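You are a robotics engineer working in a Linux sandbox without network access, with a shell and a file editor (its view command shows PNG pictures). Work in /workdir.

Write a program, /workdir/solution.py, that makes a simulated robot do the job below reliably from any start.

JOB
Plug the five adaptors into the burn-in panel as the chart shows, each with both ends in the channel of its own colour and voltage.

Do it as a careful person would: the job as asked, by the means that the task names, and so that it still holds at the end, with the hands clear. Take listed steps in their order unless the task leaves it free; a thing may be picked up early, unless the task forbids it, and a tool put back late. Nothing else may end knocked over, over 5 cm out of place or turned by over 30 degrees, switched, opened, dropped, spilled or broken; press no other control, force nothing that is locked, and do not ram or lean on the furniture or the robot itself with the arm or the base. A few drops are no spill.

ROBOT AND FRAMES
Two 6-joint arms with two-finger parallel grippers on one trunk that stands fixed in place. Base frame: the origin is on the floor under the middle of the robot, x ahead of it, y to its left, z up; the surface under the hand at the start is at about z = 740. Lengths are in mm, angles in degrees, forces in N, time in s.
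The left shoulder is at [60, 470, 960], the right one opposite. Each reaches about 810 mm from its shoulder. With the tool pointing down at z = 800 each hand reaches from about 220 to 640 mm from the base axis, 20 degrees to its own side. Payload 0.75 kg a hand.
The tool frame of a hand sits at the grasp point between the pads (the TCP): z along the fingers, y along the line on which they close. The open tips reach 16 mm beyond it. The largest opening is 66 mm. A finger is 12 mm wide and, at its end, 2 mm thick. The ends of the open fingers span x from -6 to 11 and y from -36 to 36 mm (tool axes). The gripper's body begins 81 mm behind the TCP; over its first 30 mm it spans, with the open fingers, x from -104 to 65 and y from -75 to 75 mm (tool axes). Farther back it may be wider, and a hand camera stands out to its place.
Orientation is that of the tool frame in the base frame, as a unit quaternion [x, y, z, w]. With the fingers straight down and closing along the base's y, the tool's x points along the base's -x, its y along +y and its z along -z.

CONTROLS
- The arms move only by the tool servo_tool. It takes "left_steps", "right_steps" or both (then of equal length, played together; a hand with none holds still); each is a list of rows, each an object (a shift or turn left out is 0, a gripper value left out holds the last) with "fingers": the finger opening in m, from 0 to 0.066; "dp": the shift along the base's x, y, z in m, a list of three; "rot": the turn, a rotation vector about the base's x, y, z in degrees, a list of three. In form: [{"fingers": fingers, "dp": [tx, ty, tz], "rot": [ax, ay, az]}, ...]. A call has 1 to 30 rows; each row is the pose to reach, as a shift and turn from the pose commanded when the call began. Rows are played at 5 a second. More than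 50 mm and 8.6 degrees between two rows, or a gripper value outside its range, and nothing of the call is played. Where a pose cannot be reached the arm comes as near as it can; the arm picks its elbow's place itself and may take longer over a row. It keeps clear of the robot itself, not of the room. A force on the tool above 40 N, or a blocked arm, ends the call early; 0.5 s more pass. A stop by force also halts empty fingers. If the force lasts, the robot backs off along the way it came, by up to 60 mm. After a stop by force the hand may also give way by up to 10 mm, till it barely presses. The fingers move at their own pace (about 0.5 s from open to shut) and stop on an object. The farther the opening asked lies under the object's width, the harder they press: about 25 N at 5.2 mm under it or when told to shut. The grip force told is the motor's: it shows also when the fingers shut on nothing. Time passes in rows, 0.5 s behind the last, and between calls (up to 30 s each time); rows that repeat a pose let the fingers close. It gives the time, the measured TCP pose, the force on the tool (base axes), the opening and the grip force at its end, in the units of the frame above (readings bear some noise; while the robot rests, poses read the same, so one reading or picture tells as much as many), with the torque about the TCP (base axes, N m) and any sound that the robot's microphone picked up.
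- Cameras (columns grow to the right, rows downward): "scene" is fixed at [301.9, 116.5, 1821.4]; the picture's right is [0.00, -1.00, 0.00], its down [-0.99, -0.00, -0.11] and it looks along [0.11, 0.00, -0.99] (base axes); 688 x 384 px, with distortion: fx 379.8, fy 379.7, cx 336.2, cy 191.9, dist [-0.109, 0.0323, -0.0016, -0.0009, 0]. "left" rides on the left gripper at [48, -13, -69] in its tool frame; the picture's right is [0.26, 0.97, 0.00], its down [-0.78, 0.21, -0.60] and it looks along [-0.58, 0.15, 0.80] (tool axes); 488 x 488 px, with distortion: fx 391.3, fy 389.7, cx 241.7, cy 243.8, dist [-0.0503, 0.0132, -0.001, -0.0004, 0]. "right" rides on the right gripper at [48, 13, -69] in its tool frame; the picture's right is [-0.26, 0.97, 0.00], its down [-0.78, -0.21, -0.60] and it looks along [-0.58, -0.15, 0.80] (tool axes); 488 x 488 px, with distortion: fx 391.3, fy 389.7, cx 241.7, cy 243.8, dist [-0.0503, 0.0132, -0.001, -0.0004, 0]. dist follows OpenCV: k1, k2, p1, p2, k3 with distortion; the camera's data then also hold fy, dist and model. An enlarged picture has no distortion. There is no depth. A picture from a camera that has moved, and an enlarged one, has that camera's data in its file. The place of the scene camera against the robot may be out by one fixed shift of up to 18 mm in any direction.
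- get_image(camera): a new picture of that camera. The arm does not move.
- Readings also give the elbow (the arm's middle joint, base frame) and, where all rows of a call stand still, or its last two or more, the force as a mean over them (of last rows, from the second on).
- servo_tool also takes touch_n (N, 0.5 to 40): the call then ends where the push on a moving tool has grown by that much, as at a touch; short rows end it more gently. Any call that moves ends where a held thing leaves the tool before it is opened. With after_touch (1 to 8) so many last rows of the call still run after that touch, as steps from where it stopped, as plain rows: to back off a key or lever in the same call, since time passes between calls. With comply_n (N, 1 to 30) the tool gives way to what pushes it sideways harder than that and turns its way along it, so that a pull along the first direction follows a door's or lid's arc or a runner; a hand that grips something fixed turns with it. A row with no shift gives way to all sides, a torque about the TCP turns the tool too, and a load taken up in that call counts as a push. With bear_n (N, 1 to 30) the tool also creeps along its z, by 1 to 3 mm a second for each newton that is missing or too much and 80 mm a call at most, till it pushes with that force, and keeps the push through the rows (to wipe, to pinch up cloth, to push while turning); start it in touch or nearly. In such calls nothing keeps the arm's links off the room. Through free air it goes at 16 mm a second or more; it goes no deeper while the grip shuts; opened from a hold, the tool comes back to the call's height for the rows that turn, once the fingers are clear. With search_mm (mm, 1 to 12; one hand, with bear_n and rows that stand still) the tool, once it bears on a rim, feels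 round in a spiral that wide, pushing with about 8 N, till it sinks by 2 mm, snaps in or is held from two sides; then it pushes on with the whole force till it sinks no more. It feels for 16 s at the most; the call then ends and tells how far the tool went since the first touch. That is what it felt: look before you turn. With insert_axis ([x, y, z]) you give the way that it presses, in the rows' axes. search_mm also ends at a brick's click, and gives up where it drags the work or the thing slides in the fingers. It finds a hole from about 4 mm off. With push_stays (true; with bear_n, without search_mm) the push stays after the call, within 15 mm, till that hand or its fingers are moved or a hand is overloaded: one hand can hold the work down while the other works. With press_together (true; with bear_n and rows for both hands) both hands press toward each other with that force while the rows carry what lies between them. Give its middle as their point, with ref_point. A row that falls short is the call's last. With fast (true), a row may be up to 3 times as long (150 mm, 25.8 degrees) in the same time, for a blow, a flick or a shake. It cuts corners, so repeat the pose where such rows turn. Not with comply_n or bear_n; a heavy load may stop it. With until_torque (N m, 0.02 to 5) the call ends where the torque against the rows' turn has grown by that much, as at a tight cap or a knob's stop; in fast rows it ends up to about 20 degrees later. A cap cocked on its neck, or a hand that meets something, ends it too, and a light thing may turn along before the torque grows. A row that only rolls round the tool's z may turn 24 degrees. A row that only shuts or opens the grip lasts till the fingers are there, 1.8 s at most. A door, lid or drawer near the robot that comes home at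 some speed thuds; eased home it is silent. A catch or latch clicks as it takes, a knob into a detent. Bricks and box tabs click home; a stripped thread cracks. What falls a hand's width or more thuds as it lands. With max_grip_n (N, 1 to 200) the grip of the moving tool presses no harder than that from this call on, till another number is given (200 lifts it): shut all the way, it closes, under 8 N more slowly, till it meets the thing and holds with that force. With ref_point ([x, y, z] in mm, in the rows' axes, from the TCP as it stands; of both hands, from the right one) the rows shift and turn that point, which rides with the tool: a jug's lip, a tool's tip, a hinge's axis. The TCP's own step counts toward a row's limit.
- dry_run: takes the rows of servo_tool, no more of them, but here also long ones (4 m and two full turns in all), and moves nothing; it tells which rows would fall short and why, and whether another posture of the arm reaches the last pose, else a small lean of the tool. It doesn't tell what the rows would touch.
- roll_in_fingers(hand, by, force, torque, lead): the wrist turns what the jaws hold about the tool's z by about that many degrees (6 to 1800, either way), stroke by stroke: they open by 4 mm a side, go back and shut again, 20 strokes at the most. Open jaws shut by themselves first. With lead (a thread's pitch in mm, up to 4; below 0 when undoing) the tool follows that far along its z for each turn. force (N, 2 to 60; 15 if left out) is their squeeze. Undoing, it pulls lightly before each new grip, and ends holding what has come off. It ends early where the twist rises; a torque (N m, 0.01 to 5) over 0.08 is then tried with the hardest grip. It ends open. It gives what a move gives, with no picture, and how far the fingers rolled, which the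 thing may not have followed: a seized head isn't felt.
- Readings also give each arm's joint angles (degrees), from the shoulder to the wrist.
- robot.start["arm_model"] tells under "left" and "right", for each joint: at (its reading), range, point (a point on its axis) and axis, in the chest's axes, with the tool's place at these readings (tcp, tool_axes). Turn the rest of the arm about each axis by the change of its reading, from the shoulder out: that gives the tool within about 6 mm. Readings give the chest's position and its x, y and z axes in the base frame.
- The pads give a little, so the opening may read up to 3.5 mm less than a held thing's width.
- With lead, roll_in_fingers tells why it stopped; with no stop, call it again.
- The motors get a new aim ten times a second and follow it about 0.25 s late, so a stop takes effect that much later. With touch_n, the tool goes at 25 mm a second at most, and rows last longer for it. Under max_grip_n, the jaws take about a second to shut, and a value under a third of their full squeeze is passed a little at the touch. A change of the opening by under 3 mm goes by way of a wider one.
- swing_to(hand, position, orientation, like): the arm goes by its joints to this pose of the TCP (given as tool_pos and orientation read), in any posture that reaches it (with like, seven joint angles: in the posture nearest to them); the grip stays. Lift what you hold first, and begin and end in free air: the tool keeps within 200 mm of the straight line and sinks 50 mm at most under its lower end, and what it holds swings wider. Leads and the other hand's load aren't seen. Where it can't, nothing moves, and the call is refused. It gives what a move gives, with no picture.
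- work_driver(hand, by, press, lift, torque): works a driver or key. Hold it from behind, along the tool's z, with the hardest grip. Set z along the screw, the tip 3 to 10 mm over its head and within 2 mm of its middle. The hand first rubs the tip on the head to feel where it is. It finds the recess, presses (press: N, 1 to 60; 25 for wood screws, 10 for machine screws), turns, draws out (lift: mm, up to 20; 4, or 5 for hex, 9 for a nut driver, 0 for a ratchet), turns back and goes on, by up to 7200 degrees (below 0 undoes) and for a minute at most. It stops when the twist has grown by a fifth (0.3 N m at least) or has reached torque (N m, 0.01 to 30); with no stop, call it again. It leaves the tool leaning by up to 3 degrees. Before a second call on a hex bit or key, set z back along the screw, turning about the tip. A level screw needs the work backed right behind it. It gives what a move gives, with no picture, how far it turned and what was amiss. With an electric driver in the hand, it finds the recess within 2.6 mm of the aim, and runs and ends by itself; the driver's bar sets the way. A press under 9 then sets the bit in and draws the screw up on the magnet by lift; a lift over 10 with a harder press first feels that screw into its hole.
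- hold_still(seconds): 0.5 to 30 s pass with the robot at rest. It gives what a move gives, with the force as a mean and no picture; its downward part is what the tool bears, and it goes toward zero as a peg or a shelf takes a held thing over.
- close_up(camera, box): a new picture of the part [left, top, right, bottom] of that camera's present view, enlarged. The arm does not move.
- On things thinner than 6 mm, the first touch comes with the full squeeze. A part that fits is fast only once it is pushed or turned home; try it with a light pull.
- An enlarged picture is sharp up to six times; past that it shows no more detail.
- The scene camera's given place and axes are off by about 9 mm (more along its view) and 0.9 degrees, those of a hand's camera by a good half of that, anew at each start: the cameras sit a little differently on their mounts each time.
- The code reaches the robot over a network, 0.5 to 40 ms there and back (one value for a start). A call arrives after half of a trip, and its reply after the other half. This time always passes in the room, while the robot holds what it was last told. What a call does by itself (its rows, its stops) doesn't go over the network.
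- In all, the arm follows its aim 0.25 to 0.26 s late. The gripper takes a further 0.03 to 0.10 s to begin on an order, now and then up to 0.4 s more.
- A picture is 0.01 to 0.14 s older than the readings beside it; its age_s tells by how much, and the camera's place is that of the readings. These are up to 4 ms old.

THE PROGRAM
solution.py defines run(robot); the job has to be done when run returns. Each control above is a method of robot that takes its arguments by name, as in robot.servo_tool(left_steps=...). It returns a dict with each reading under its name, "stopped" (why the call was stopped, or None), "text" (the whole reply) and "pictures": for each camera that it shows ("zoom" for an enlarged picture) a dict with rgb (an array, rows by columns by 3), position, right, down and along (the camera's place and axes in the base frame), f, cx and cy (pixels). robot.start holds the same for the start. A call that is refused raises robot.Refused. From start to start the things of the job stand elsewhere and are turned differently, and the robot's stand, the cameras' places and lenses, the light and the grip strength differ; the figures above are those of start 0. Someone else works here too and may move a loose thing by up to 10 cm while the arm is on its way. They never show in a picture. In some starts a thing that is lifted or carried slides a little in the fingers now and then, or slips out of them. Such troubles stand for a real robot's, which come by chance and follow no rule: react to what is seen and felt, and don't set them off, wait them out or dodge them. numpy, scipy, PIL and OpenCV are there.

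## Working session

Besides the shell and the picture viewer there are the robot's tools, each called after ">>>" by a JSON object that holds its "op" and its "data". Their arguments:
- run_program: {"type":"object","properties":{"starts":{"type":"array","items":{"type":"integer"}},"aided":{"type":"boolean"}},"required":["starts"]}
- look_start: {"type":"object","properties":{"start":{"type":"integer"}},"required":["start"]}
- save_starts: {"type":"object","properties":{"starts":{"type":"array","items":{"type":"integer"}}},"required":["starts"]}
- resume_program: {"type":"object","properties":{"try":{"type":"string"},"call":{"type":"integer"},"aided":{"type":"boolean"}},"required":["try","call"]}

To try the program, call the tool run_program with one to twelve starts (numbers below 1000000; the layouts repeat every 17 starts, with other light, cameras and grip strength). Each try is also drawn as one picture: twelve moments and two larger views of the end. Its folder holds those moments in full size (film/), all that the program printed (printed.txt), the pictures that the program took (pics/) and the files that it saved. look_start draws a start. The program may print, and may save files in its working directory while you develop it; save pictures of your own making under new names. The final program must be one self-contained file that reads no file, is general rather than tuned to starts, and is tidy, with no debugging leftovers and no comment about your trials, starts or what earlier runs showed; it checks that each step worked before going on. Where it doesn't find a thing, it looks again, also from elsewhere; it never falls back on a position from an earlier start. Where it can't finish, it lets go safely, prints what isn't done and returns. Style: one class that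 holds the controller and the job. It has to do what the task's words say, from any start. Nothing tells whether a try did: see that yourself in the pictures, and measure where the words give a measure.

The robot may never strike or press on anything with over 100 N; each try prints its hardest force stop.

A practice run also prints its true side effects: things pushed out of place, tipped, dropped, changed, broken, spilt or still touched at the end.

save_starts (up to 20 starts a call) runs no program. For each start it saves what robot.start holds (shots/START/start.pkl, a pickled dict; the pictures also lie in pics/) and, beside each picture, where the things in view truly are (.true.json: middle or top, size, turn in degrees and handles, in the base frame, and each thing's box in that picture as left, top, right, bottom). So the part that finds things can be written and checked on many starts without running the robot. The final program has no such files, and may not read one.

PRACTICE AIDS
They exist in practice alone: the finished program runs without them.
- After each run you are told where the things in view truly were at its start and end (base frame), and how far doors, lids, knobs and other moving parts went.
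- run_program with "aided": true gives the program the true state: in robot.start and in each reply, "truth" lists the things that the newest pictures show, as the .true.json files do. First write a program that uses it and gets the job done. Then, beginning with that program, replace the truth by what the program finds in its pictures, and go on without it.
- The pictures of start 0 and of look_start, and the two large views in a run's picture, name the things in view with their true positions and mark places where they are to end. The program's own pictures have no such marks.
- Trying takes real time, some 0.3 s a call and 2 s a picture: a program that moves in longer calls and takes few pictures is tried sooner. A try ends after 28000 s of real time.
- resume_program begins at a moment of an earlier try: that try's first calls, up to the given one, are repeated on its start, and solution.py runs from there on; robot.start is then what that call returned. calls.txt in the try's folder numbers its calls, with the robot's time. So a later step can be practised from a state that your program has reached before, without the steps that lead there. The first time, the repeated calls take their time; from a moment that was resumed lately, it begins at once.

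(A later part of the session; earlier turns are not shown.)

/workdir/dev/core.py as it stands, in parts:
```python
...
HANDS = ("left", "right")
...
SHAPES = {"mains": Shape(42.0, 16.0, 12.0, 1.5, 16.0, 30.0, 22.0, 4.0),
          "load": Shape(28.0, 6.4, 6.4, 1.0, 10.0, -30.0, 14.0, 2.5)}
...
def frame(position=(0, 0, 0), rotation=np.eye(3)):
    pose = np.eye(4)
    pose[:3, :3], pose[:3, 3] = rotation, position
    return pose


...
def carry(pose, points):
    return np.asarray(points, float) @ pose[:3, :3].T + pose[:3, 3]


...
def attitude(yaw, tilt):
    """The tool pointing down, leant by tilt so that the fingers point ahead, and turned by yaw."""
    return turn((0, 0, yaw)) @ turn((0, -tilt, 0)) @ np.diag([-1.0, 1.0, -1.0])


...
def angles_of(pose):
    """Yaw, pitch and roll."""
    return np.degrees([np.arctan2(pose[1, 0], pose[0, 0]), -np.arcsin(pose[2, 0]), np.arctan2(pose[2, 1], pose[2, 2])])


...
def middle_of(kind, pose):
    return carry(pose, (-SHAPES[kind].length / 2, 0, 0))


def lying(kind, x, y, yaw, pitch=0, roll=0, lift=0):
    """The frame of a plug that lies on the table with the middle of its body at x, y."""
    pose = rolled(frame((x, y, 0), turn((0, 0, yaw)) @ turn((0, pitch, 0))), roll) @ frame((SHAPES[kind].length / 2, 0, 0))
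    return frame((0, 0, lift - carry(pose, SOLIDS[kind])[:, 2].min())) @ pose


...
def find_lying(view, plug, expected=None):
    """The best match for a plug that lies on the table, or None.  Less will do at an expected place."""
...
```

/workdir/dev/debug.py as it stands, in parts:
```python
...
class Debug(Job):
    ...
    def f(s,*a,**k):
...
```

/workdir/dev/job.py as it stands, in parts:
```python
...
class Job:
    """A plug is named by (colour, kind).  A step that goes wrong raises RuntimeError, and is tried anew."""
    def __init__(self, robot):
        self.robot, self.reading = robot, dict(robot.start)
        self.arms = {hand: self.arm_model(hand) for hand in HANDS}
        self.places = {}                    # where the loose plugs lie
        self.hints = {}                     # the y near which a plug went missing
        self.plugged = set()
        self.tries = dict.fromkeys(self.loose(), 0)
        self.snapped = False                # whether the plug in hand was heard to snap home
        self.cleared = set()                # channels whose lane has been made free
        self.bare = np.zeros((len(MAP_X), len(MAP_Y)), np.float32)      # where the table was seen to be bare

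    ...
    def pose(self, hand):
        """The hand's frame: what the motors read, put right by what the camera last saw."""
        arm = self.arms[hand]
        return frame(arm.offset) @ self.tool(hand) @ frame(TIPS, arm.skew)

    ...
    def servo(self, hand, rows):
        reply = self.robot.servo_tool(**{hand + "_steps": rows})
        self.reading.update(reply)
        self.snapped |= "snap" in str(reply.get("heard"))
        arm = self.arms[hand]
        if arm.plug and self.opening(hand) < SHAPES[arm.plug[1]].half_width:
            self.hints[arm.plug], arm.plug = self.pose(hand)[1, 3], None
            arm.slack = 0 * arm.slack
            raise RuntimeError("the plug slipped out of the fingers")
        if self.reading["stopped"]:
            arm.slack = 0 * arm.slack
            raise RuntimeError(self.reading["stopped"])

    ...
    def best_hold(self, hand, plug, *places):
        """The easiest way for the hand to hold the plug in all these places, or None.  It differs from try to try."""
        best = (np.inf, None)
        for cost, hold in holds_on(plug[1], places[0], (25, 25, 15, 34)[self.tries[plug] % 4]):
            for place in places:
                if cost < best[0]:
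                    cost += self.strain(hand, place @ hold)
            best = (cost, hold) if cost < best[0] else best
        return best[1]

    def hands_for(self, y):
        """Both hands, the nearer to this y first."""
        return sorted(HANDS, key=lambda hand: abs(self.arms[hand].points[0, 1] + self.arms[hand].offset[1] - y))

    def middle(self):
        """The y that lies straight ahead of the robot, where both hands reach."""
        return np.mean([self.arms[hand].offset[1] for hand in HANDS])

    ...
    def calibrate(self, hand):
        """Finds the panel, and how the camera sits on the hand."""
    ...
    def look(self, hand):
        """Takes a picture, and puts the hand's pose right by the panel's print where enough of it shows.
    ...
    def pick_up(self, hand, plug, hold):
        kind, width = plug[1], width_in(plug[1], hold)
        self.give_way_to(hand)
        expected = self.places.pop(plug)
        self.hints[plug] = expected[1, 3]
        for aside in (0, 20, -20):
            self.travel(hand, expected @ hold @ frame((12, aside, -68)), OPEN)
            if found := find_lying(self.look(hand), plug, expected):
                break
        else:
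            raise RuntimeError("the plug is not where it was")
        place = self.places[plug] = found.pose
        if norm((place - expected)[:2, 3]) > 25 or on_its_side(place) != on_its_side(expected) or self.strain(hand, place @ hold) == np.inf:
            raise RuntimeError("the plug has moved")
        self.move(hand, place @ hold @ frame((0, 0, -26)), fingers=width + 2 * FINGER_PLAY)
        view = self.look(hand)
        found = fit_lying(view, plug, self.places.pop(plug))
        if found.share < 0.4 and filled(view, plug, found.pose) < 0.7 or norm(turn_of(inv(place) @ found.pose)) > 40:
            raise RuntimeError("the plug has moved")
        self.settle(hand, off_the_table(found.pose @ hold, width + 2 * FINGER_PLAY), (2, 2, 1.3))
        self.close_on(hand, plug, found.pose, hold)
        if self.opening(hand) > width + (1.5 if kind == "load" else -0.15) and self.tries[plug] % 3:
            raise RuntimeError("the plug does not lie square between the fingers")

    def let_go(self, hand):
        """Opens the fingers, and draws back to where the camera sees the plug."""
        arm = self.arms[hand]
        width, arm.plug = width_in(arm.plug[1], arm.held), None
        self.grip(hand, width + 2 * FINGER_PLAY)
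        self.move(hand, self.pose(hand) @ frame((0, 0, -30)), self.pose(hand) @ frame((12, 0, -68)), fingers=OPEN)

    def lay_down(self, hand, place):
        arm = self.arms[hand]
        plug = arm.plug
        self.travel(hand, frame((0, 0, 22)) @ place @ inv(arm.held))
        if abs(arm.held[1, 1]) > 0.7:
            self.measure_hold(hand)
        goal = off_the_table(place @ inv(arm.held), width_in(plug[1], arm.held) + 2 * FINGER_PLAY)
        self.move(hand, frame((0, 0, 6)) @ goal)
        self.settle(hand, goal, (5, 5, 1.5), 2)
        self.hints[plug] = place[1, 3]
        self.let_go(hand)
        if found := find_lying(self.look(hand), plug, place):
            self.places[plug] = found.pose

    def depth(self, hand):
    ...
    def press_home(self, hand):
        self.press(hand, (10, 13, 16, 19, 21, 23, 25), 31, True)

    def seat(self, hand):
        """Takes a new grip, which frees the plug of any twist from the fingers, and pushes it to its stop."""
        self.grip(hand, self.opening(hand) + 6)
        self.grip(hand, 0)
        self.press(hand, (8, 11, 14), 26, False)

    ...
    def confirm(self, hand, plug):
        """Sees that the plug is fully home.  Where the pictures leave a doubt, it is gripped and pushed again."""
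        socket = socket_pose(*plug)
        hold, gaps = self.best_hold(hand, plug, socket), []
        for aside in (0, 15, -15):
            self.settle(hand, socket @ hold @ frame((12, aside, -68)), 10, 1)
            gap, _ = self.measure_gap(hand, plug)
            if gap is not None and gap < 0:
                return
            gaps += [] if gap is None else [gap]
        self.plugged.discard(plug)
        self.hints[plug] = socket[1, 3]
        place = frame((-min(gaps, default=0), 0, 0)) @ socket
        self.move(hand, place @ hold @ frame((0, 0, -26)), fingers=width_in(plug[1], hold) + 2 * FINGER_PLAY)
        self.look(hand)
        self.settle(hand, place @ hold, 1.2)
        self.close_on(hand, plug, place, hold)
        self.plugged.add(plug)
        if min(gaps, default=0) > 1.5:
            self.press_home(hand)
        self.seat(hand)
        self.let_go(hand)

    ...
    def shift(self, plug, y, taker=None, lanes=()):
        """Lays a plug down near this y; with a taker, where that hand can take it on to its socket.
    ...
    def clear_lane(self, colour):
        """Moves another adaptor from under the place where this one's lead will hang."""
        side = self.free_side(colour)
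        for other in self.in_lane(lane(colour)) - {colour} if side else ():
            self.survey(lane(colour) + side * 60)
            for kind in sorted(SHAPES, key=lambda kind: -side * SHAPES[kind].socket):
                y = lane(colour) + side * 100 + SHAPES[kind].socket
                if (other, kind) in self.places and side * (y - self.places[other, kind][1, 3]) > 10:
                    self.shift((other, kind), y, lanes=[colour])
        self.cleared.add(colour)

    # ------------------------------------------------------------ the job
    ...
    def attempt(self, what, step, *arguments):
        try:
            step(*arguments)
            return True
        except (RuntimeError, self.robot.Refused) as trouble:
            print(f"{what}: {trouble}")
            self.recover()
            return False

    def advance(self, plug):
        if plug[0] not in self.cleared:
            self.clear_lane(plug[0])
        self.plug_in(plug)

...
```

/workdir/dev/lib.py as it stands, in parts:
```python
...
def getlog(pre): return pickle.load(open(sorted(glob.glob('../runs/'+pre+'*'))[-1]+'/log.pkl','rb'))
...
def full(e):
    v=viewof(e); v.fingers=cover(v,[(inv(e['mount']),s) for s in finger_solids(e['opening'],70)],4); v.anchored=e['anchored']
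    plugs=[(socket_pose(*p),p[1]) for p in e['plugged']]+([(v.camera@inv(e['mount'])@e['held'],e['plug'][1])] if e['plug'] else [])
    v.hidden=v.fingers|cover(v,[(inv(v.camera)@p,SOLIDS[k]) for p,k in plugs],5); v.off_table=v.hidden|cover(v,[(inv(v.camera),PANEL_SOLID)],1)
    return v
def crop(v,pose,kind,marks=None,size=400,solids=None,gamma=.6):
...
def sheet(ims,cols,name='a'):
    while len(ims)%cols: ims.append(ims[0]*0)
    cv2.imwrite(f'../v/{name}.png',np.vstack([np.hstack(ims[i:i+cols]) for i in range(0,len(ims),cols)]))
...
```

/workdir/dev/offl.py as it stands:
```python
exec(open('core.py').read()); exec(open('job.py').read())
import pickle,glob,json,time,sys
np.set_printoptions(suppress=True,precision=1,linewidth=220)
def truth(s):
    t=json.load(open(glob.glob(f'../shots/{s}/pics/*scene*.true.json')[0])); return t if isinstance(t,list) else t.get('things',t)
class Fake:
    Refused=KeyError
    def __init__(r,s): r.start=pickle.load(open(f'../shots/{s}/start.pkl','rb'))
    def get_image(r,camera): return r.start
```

```bash
cd /workdir/dev; cat > ed.py <<'E'
class F:
    def __init__(f,name): f.name=name; f.s=open(name).read()
    def rep(f,a,b):
        assert f.s.count(a)==1,(f.s.count(a),a)
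        f.s=f.s.replace(a,b); f.save()
    def between(f,a,b,new):
        i=f.s.index(a); j=f.s.index(b,i); f.s=f.s[:i]+new+f.s[j:]; f.save()
    def save(f): open(f.name,'w').write(f.s)
core,job,debug=F('core.py'),F('job.py'),F('debug.py')
E
python - <<'E'
from ed import *
job.rep('''        self.snapped = False                # whether''','''        self.setbacks = 0                   # since the last plug went home
        self.snapped = False                # whether''')
job.rep('(25, 25, 15, 34)[self.tries[plug] % 4]','(25, 25, 15, 34)[self.setbacks % 4]')
job.rep('or None.  It differs from try to try."""','or None.  It changes after setbacks."""')
job.rep('else -0.15) and self.tries[plug] % 3:','else -0.15) and self.setbacks % 3 < 2:')
job.rep('''            self.hints[arm.plug], arm.plug = self.pose(hand)[1, 3], None
''','''            self.plugged.discard(arm.plug)
            self.hints[arm.plug], arm.plug = self.pose(hand)[1, 3], None
''')
job.rep('''            print(f"{what}: {trouble}")
''','''            print(f"{what}: {trouble}")
            self.setbacks += 1
''')
job.rep('''        self.let_go(hand)
        self.confirm(hand, plug)
''','''        self.let_go(hand)
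        self.confirm(hand, plug)
        self.setbacks = 0
''')
job.rep('''        if plug[0] not in self.cleared:
            self.clear_lane(plug[0])
''','''        if plug[0] not in self.cleared and self.setbacks < 5:
            self.clear_lane(plug[0])
        self.cleared.add(plug[0])
''')
job.rep('''                    self.shift((other, kind), y, lanes=[colour])
        self.cleared.add(colour)
''','''                    self.shift((other, kind), y, lanes=[colour])
''')
job.rep('''        place = frame((-min(gaps, default=0), 0, 0)) @ socket
''','''        gap = min(gaps, default=0)
        place = frame((-gap, 0, 0)) @ socket
''')
job.rep('''        self.plugged.add(plug)
        if min(gaps, default=0) > 1.5:
            self.press_home(hand)
        self.seat(hand)
''','''        if gap > 2:
            self.press_home(hand)
            if not self.snapped:
                raise RuntimeError("the plug does not go home")
        self.plugged.add(plug)
        self.seat(hand)
''')
E
cat > p7.py <<'E'
exec(open('lib.py').read())
def say(f): return 'None' if f is None else '%s %s score %.2f %s'%(middle_of(k[1],f.pose).round(0),angles_of(f.pose).round(0),f.score,np.round(f.parts,2))
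ims=[]
for run,k,idx in (('013_start4',('yellow','mains'),None),('013_start8',('red','mains'),range(28,40)),('013_start7',('red','load'),range(18,29))):
    L=getlog(run)
    for i in idx or [i for i,e in enumerate(L) if e['time']>45 and abs(e['camera'][1,3]+230)<90 and not e['plug']][:26]:
        v=full(L[i]); f=find_lying(v,k); print(run[-1],i,L[i]['tag'],say(f))
        if f and L[i]['tag']=='pick_up' and run[-1]!='7': ims.append(crop(v,f.pose,k[1],size=300))
sheet(ims[:18],6)
E
python p7.py
```

```text
4 60 survey None
4 69 measure_gap None
4 79 measure_gap None
4 85 pick_up None
4 86 pick_up None
4 114 survey None
4 115 survey [-110. -234.   17.] [27. -1. 89.] score 2.11 [0.77 0.86 1.   0.94 0.  ]
4 117 pick_up [-109. -235.   16.] [26. -2. 89.] score 2.08 [0.68 0.9  1.   1.   0.5 ]
4 118 pick_up [-109. -235.   16.] [26. -1. 89.] score 1.82 [0.71 0.86 1.   0.5  0.5 ]
4 119 survey [-110. -235.   17.] [27. -1. 89.] score 2.07 [0.78 0.82 1.   0.93 0.  ]
4 120 survey None
4 121 pick_up [-109. -235.   16.] [26. -1. 90.] score 2.11 [0.68 0.93 1.   1.   0.5 ]
4 122 pick_up None
4 123 survey [-110. -234.   17.] [27. -1. 89.] score 2.09 [0.79 0.84 1.   0.94 0.  ]
4 124 survey None
4 125 pick_up [-109. -235.   16.] [26. -1. 90.] score 2.11 [0.68 0.93 1.   1.   0.5 ]
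4 126 pick_up [-109. -235.   16.] [26. -1. 90.] score 1.88 [0.72 0.92 1.   0.5  0.5 ]
4 127 survey [-109. -240.   16.] [26. -0. 90.] score 2.13 [0.8  0.86 1.   0.94 0.  ]
4 128 survey None
4 129 pick_up [-109. -240.   16.] [26. -1. 89.] score 2.12 [0.68 0.94 1.   1.   0.5 ]
4 130 pick_up [-109. -240.   15.] [26. -1. 90.] score 1.82 [0.69 0.88 1.   0.5  0.5 ]
4 131 survey [-109. -240.   16.] [26. -1. 90.] score 2.14 [0.81 0.86 1.   0.94 0.  ]
4 132 survey None
4 133 pick_up [-109. -240.   16.] [26. -1. 89.] score 2.14 [0.68 0.96 1.   1.   0.5 ]
4 134 pick_up [-110. -240.   16.] [26. -1. 89.] score 1.82 [0.7  0.87 1.   0.5  0.5 ]
4 135 survey [-110. -240.   16.] [27. -1. 89.] score 2.13 [0.8  0.86 1.   0.93 0.  ]
8 28 lay_down [-114.  -67.   15.] [13. -1. 17.] score 2.19 [0.75 0.95 1.   1.   0.66]
8 29 pick_up [-113.  -67.   15.] [13.  0. 17.] score 2.19 [0.75 0.94 1.   1.   0.5 ]
8 30 pick_up [-113.  -67.   16.] [13.  0. 17.] score 2.06 [0.69 0.9  0.96 1.   0.5 ]
8 31 survey [-114.  -67.   16.] [13. -2. 16.] score 2.17 [0.77 0.95 1.   0.92 0.  ]
8 32 pick_up [-113.  -67.   15.] [13.  0. 17.] score 2.14 [0.7  0.95 1.   1.   0.5 ]
8 33 pick_up [-114.  -67.   15.] [13. -0. 17.] score 1.86 [0.73 0.89 1.   0.5  0.5 ]
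8 34 survey [-114.  -68.   16.] [13. -2. 15.] score 2.16 [0.77 0.95 1.   0.89 0.  ]
8 35 pick_up [-113.  -67.   15.] [13.  0. 17.] score 2.13 [0.69 0.94 1.   1.   0.5 ]
8 36 pick_up [-114.  -67.   16.] [13.  0. 17.] score 1.85 [0.7 0.9 1.  0.5 0.5]
8 37 survey [-114.  -67.   16.] [13. -2. 16.] score 2.12 [0.76 0.93 1.   0.85 0.  ]
8 38 pick_up [-113.  -67.   15.] [13.  0. 17.] score 2.13 [0.68 0.95 1.   1.   0.5 ]
8 39 pick_up [-114.  -66.   15.] [13. -0. 17.] score 1.88 [0.76 0.87 1.   0.5  0.5 ]
7 18 lay_down [-156. -200.    7.] [-45.  -0.  -0.] score 2.15 [0.78 0.87 1.   1.   0.  ]
7 19 pick_up [-158. -203.    7.] [-45.   0.  -0.] score 2.15 [0.79 0.86 1.   1.   0.  ]
7 20 pick_up [-158. -203.    9.] [-45.   0.  -0.] score 2.14 [0.8  0.84 1.   1.   0.  ]
7 21 measure_hold None
7 22 lay_down [-110. -198.    7.] [-18.  -0.  -0.] score 2.17 [0.81 0.85 1.   1.   0.  ]
7 23 pick_up [-110. -198.    7.] [-17.  -0.   0.] score 2.20 [0.81 0.89 1.   1.   0.  ]
7 24 pick_up [-111. -198.    7.] [-16.  -0.   0.] score 2.14 [0.8  0.84 1.   1.   0.5 ]
7 25 measure_hold None
7 26 lay_down [-135. -218.    6.] [-28.   0.   0.] score 2.16 [0.8  0.86 1.   1.   0.  ]
7 27 pick_up [-136. -218.    7.] [-27.   0.  -0.] score 2.15 [0.81 0.84 1.   1.   0.  ]
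7 28 pick_up [-135. -220.    7.] [-26.  -0.   0.] score 2.18 [0.78 0.9  1.   1.   0.  ]
```

View /workdir/v/a.png

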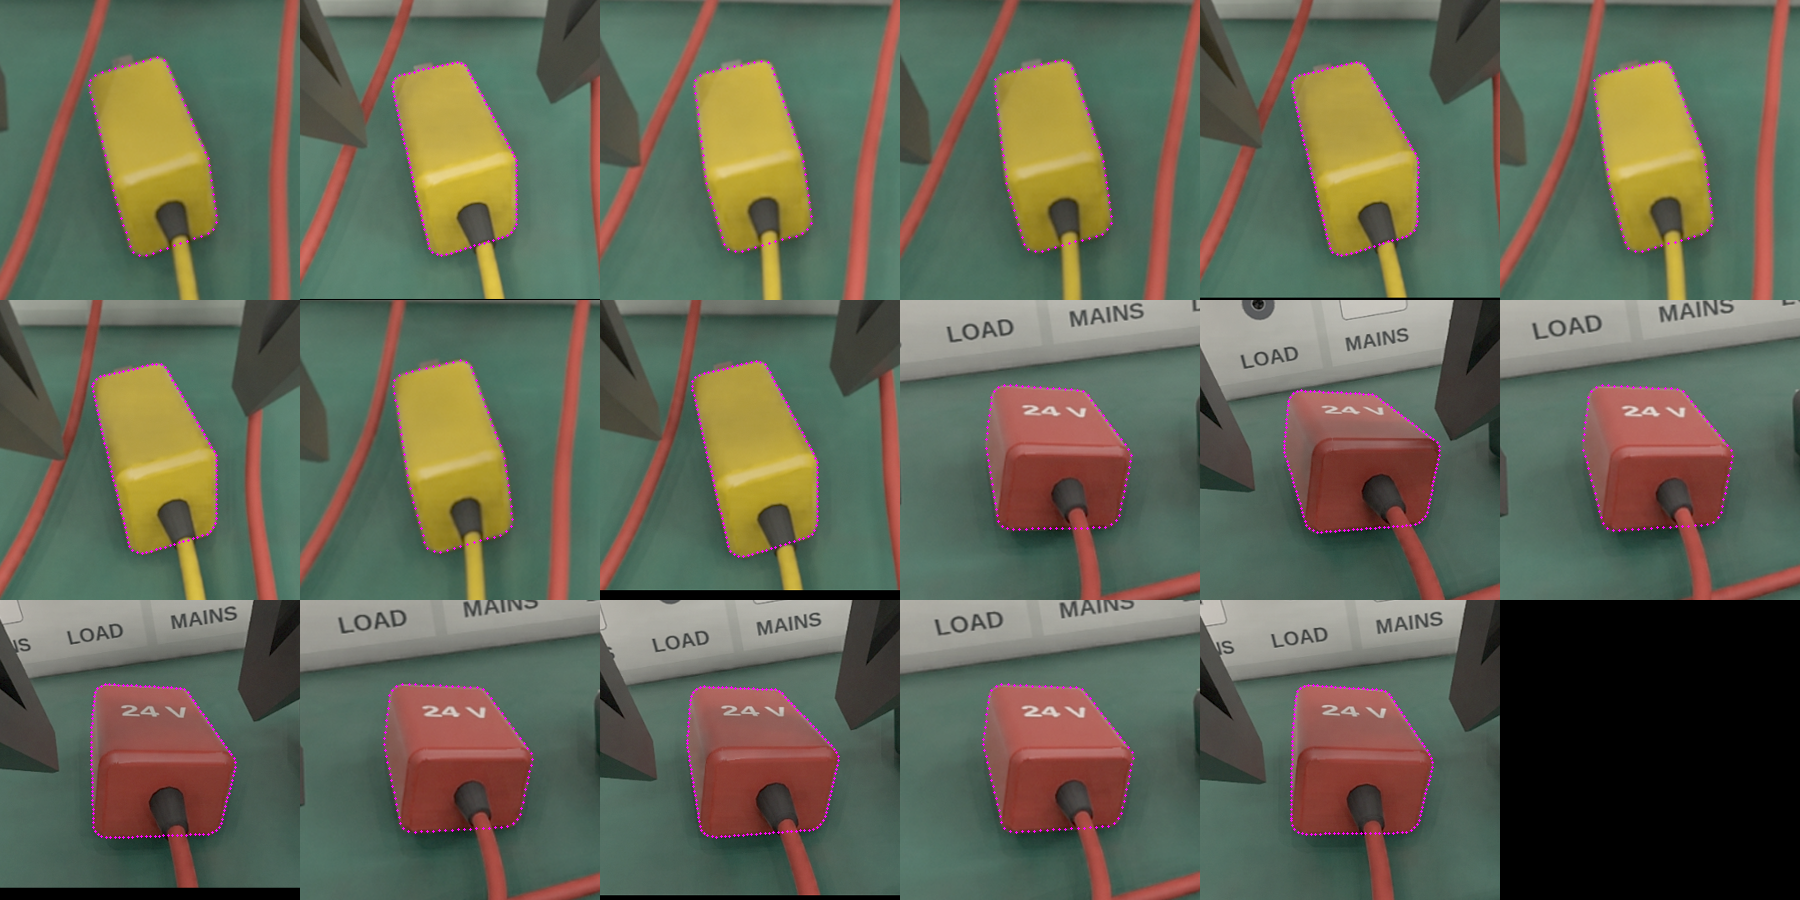

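```bash
cd /workdir/dev; cat core.py job.py debug.py > ../solution.py; python - <<'E'
import ast,builtins,sys
src=open('/workdir/solution.py').read(); t=ast.parse(src)
names={n.id for n in ast.walk(t) if isinstance(n,ast.Name) and isinstance(n.ctx,ast.Store)}|{n.name for n in ast.walk(t) if isinstance(n,(ast.FunctionDef,ast.ClassDef))}|{a.arg for n in ast.walk(t) if isinstance(n,ast.arguments) for a in n.args+n.kwonlyargs+[x for x in(n.vararg,n.kwarg) if x]}|{(a.asname or a.name) for n in ast.walk(t) if isinstance(n,(ast.Import,ast.ImportFrom)) for a in n.names}|set(dir(builtins))|{n.name for n in ast.walk(t) if isinstance(n,ast.ExceptHandler)}
print({n.id for n in ast.walk(t) if isinstance(n,ast.Name)}-names)
defs={n.name for n in ast.walk(t) if isinstance(n,ast.FunctionDef)}|{n.attr for n in ast.walk(t) if isinstance(n,ast.Attribute) and isinstance(n.ctx,ast.Store)}
print({n.attr for n in ast.walk(t) if isinstance(n,ast.Attribute) and isinstance(n.value,ast.Name) and n.value.id=='self'}-defs)
E
cat > lint.py <<'E'
import ast,builtins,sys
src=open('/workdir/solution.py').read(); t=ast.parse(src)
names={n.id for n in ast.walk(t) if isinstance(n,ast.Name) and isinstance(n.ctx,ast.Store)}|{n.name for n in ast.walk(t) if isinstance(n,(ast.FunctionDef,ast.ClassDef))}|{a.arg for n in ast.walk(t) if isinstance(n,ast.arguments) for a in n.args+n.kwonlyargs+[x for x in(n.vararg,n.kwarg) if x]}|{(a.asname or a.name) for n in ast.walk(t) if isinstance(n,(ast.Import,ast.ImportFrom)) for a in n.names}|set(dir(builtins))|{n.name for n in ast.walk(t) if isinstance(n,ast.ExceptHandler)}
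print('undefined',{n.id for n in ast.walk(t) if isinstance(n,ast.Name)}-names)
defs={n.name for n in ast.walk(t) if isinstance(n,ast.FunctionDef)}|{n.attr for n in ast.walk(t) if isinstance(n,ast.Attribute) and isinstance(n.ctx,ast.Store)}
print('no attr',{n.attr for n in ast.walk(t) if isinstance(n,ast.Attribute) and isinstance(n.value,ast.Name) and n.value.id=='self'}-defs)
used={n.id for n in ast.walk(t) if isinstance(n,ast.Name) and isinstance(n.ctx,ast.Load)}|{n.attr for n in ast.walk(t) if isinstance(n,ast.Attribute) and isinstance(n.ctx,ast.Load)}
print('unused',(defs|{n.id for n in ast.walk(t) if isinstance(n,ast.Name)})-used)
E
python lint.py; cat > t2.py <<'E'
exec(open('offl.py').read())
j=Job(Fake(4))
for h in HANDS: j.calibrate(h); j.look(h)
j.bare[:]=1
plug=('yellow','mains')
def pu(hand,plug,hold): print(' pick',hand,angles_of(j.places[plug]@hold@inv(frame(rotation=attitude(0,0)))),end=''); j.h=hold
def ld(hand,spot): print(' lay',middle_of('mains',spot),angles_of(spot),'hand',angles_of(spot@j.h@inv(frame(rotation=attitude(0,0)))))
j.pick_up,j.lay_down=pu,ld
for x,y,yaw,roll in ((-109,-235,26,89),(-109,100,26,89),(-60,0,0,90),(-100,250,-60,90),(-100,-350,60,90),(-100,0,120,0),(-100,0,180,0),(-100,-200,-140,0),(-100,200,150,90),(-30,0,90,0),(-30,200,-90,0),(-45,0,0,0),(-45,-218,0,0),(-280,0,0,0),(-280,300,0,0),(-280,-350,0,0),(-150,-400,0,30),(-60,100,180,0)):
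    j.places={plug:lying('mains',x,y,yaw,0,roll)}; t=time.time(); print((x,y,yaw,roll),end='')
    try: j.shift(plug,j.middle(),'left')
    except RuntimeError as e: print(e)
    print('   %.1f s'%(time.time()-t))
print(j.arms['left'].limits)
E
python t2.py
```

```text
{'EXPERIMENT'}
set()
undefined {'EXPERIMENT'}
no attr set()
unused {'npic', '_'}
(-109, -235, 26, 89) pick right [ 26.4 -24.   -1.1] lay [-110.  -131.4   18. ] [  0.  -0. 138.] hand [-18.3 -15.8  50.6]
   0.2 s
(-109, 100, 26, 89) pick left [ 26.7 -36.   -1.2] lay [-110.  -131.4   18. ] [-30.  -0. 138.] hand [-58.4 -23.2  53.9]
   3.8 s
(-60, 0, 0, 90) pick left [  0. -36.   0.] lay [-110.  -131.4   18. ] [-30.  -0. 138.] hand [-58.4 -23.2  53.9]
   2.1 s
(-100, 250, -60, 90) pick left [-60. -36.   0.] lay [-110.  -131.4   18. ] [-30.  -0. 138.] hand [-58.4 -23.2  53.9]
   4.0 s
(-100, -350, 60, 90) pick right [ 60. -21.   0.] lay [-110.  -131.4   18. ] [  0.  -0. 138.] hand [-15.9 -13.9  49.9]
   0.3 s
(-100, 0, 120, 0) pick left [-60.   5.   0.] lay [-110.  -131.4   12. ] [ 0. -0.  0.] hand [180.   5.   0.]
   0.3 s
(-100, 0, 180, 0) pick left [180. -21.   0.] lay [-110.  -131.4   12. ] [ 0. -0.  0.] hand [  0. -21.   0.]
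   0.1 s
(-100, -200, -140, 0) pick right [ 40. -15.   0.] lay [-158.  -135.4   12. ] [-15.  -0.   0.] hand [165. -15.   0.]
   3.4 s
(-100, 200, 150, 90) pick left [-30. -15.   0.] lay [-182.  -131.4   18. ] [ 0. -0. 42.] hand [168.7 -10.   49. ]
   2.5 s
(-30, 0, 90, 0)no hand can move the plug from where it lies
   0.0 s
(-30, 200, -90, 0)no hand can move the plug from where it lies
   0.0 s
(-45, 0, 0, 0) pick left [  0. -27.   0.] lay [-110.  -131.4   12. ] [ 0. -0.  0.] hand [  0. -27.   0.]
   0.1 s
(-45, -218, 0, 0) pick right [  0. -27.   0.] lay [-110.  -131.4   12. ] [ 0. -0.  0.] hand [  0. -27.   0.]
   0.1 s
(-280, 0, 0, 0) pick left [  0. -24.   0.] lay [-110.  -131.4   12. ] [ 0. -0.  0.] hand [  0. -24.   0.]
   0.1 s
(-280, 300, 0, 0) pick left [  0. -18.   0.] lay [-110.  -131.4   12. ] [ 0. -0.  0.] hand [  0. -18.   0.]
   0.2 s
(-280, -350, 0, 0) pick right [  0. -24.   0.] lay [-110.  -131.4   12. ] [ 0. -0.  0.] hand [  0. -24.   0.]
   0.2 s
(-150, -400, 0, 30) pick right [-14.3 -23.2  32.9] lay [-110.  -131.4   12. ] [ 0. -0.  0.] hand [  0. -27.   0.]
   0.2 s
(-60, 100, 180, 0) pick left [180.  12.   0.] lay [-182.  -131.4   12. ] [ 0. -0.  0.] hand [ 0. 12.  0.]
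   0.3 s
[[-175.  175.]
 [-104.   70.]
 [   2.  178.]
 [-175.  175.]
 [-105.  126.]
 [-175.  175.]]
```

```bash
cd /workdir/dev; cat > t3.py <<'E'
exec(open('offl.py').read())
j=Job(Fake(4))
for h in HANDS: j.calibrate(h); j.look(h)
for kind in SHAPES:
  plug=('yellow',kind)
  for y in (250,0,-130,-250):
    print(kind,y,'yaw -90..90')
    for x in (-25,-35,-45,-55,-65,-80):
        print('  ',x,''.join('#' if carry(lying(kind,x,y,yaw),[SHAPES[kind].pins,0,0])[0]>0 else next((h[0] for h in j.hands_for(y) if j.best_hold(h,plug,lying(kind,x,y,yaw)) is not None),'.') for yaw in range(-90,91,10)))
E
python t3.py | paste - - - - - - - | cut -c1-220
```

```text
mains 250 yaw -90..90	   -25 ...ll#########.....	   -35 ...lllll###llll....	   -45 ...llllllllllll....	   -55 ...lllllllllllll...	   -65 ..lllllllllllllll..	   -80 lllllllllllllllllll
mains 0 yaw -90..90	   -25 .....#########.....	   -35 ....llll###llll....	   -45 ....lllllllllll....	   -55 ...lllllllllllll...	   -65 ..lllllllllllllll..	   -80 lllllllllllllllllll
mains -130 yaw -90..90	   -25 .....#########.....	   -35 ....llll###rrrr....	   -45 ....lllllllrrrr....	   -55 ...llllllllrrrrr...	   -65 ..lllllllllrrrrrr..	   -80 llllllllllllrrrrrrl
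mains -250 yaw -90..90	   -25 .....#########rr...	   -35 .....rrr###rrrrr...	   -45 ....rrrrrrrrrrrr...	   -55 ...rrrrrrrrrrrrr...	   -65 ..rrrrrrrrrrrrrrr..	   -80 rrrrrrrrrrrrrrrrrrr
load 250 yaw -90..90	   -25 ....llllllllll.....	   -35 ....llllllllll.....	   -45 ....lllllllllll....	   -55 ...lllllllllllll...	   -65 ..lllllllllllllll..	   -80 lllllllllllllllllll
load 0 yaw -90..90	   -25 .....lllllllll.....	   -35 .....lllllllll.....	   -45 ....lllllllllll....	   -55 ...lllllllllllll...	   -65 ..lllllllllllllll..	   -80 lllllllllllllllllll
load -130 yaw -90..90	   -25 .....lllllrrrr.....	   -35 .....llllllrrr.....	   -45 ....lllllllrrrr....	   -55 ...llllllllrrrrr...	   -65 ..lllllllllrrrrrr..	   -80 llllllllllllrrrrrrl
load -250 yaw -90..90	   -25 .....rrrrrrrrrr....	   -35 .....rrrrrrrrrr....	   -45 ....rrrrrrrrrrr....	   -55 ...rrrrrrrrrrrrr...	   -65 ..rrrrrrrrrrrrrrr..	   -80 rrrrrrrrrrrrrrrrrrr
```

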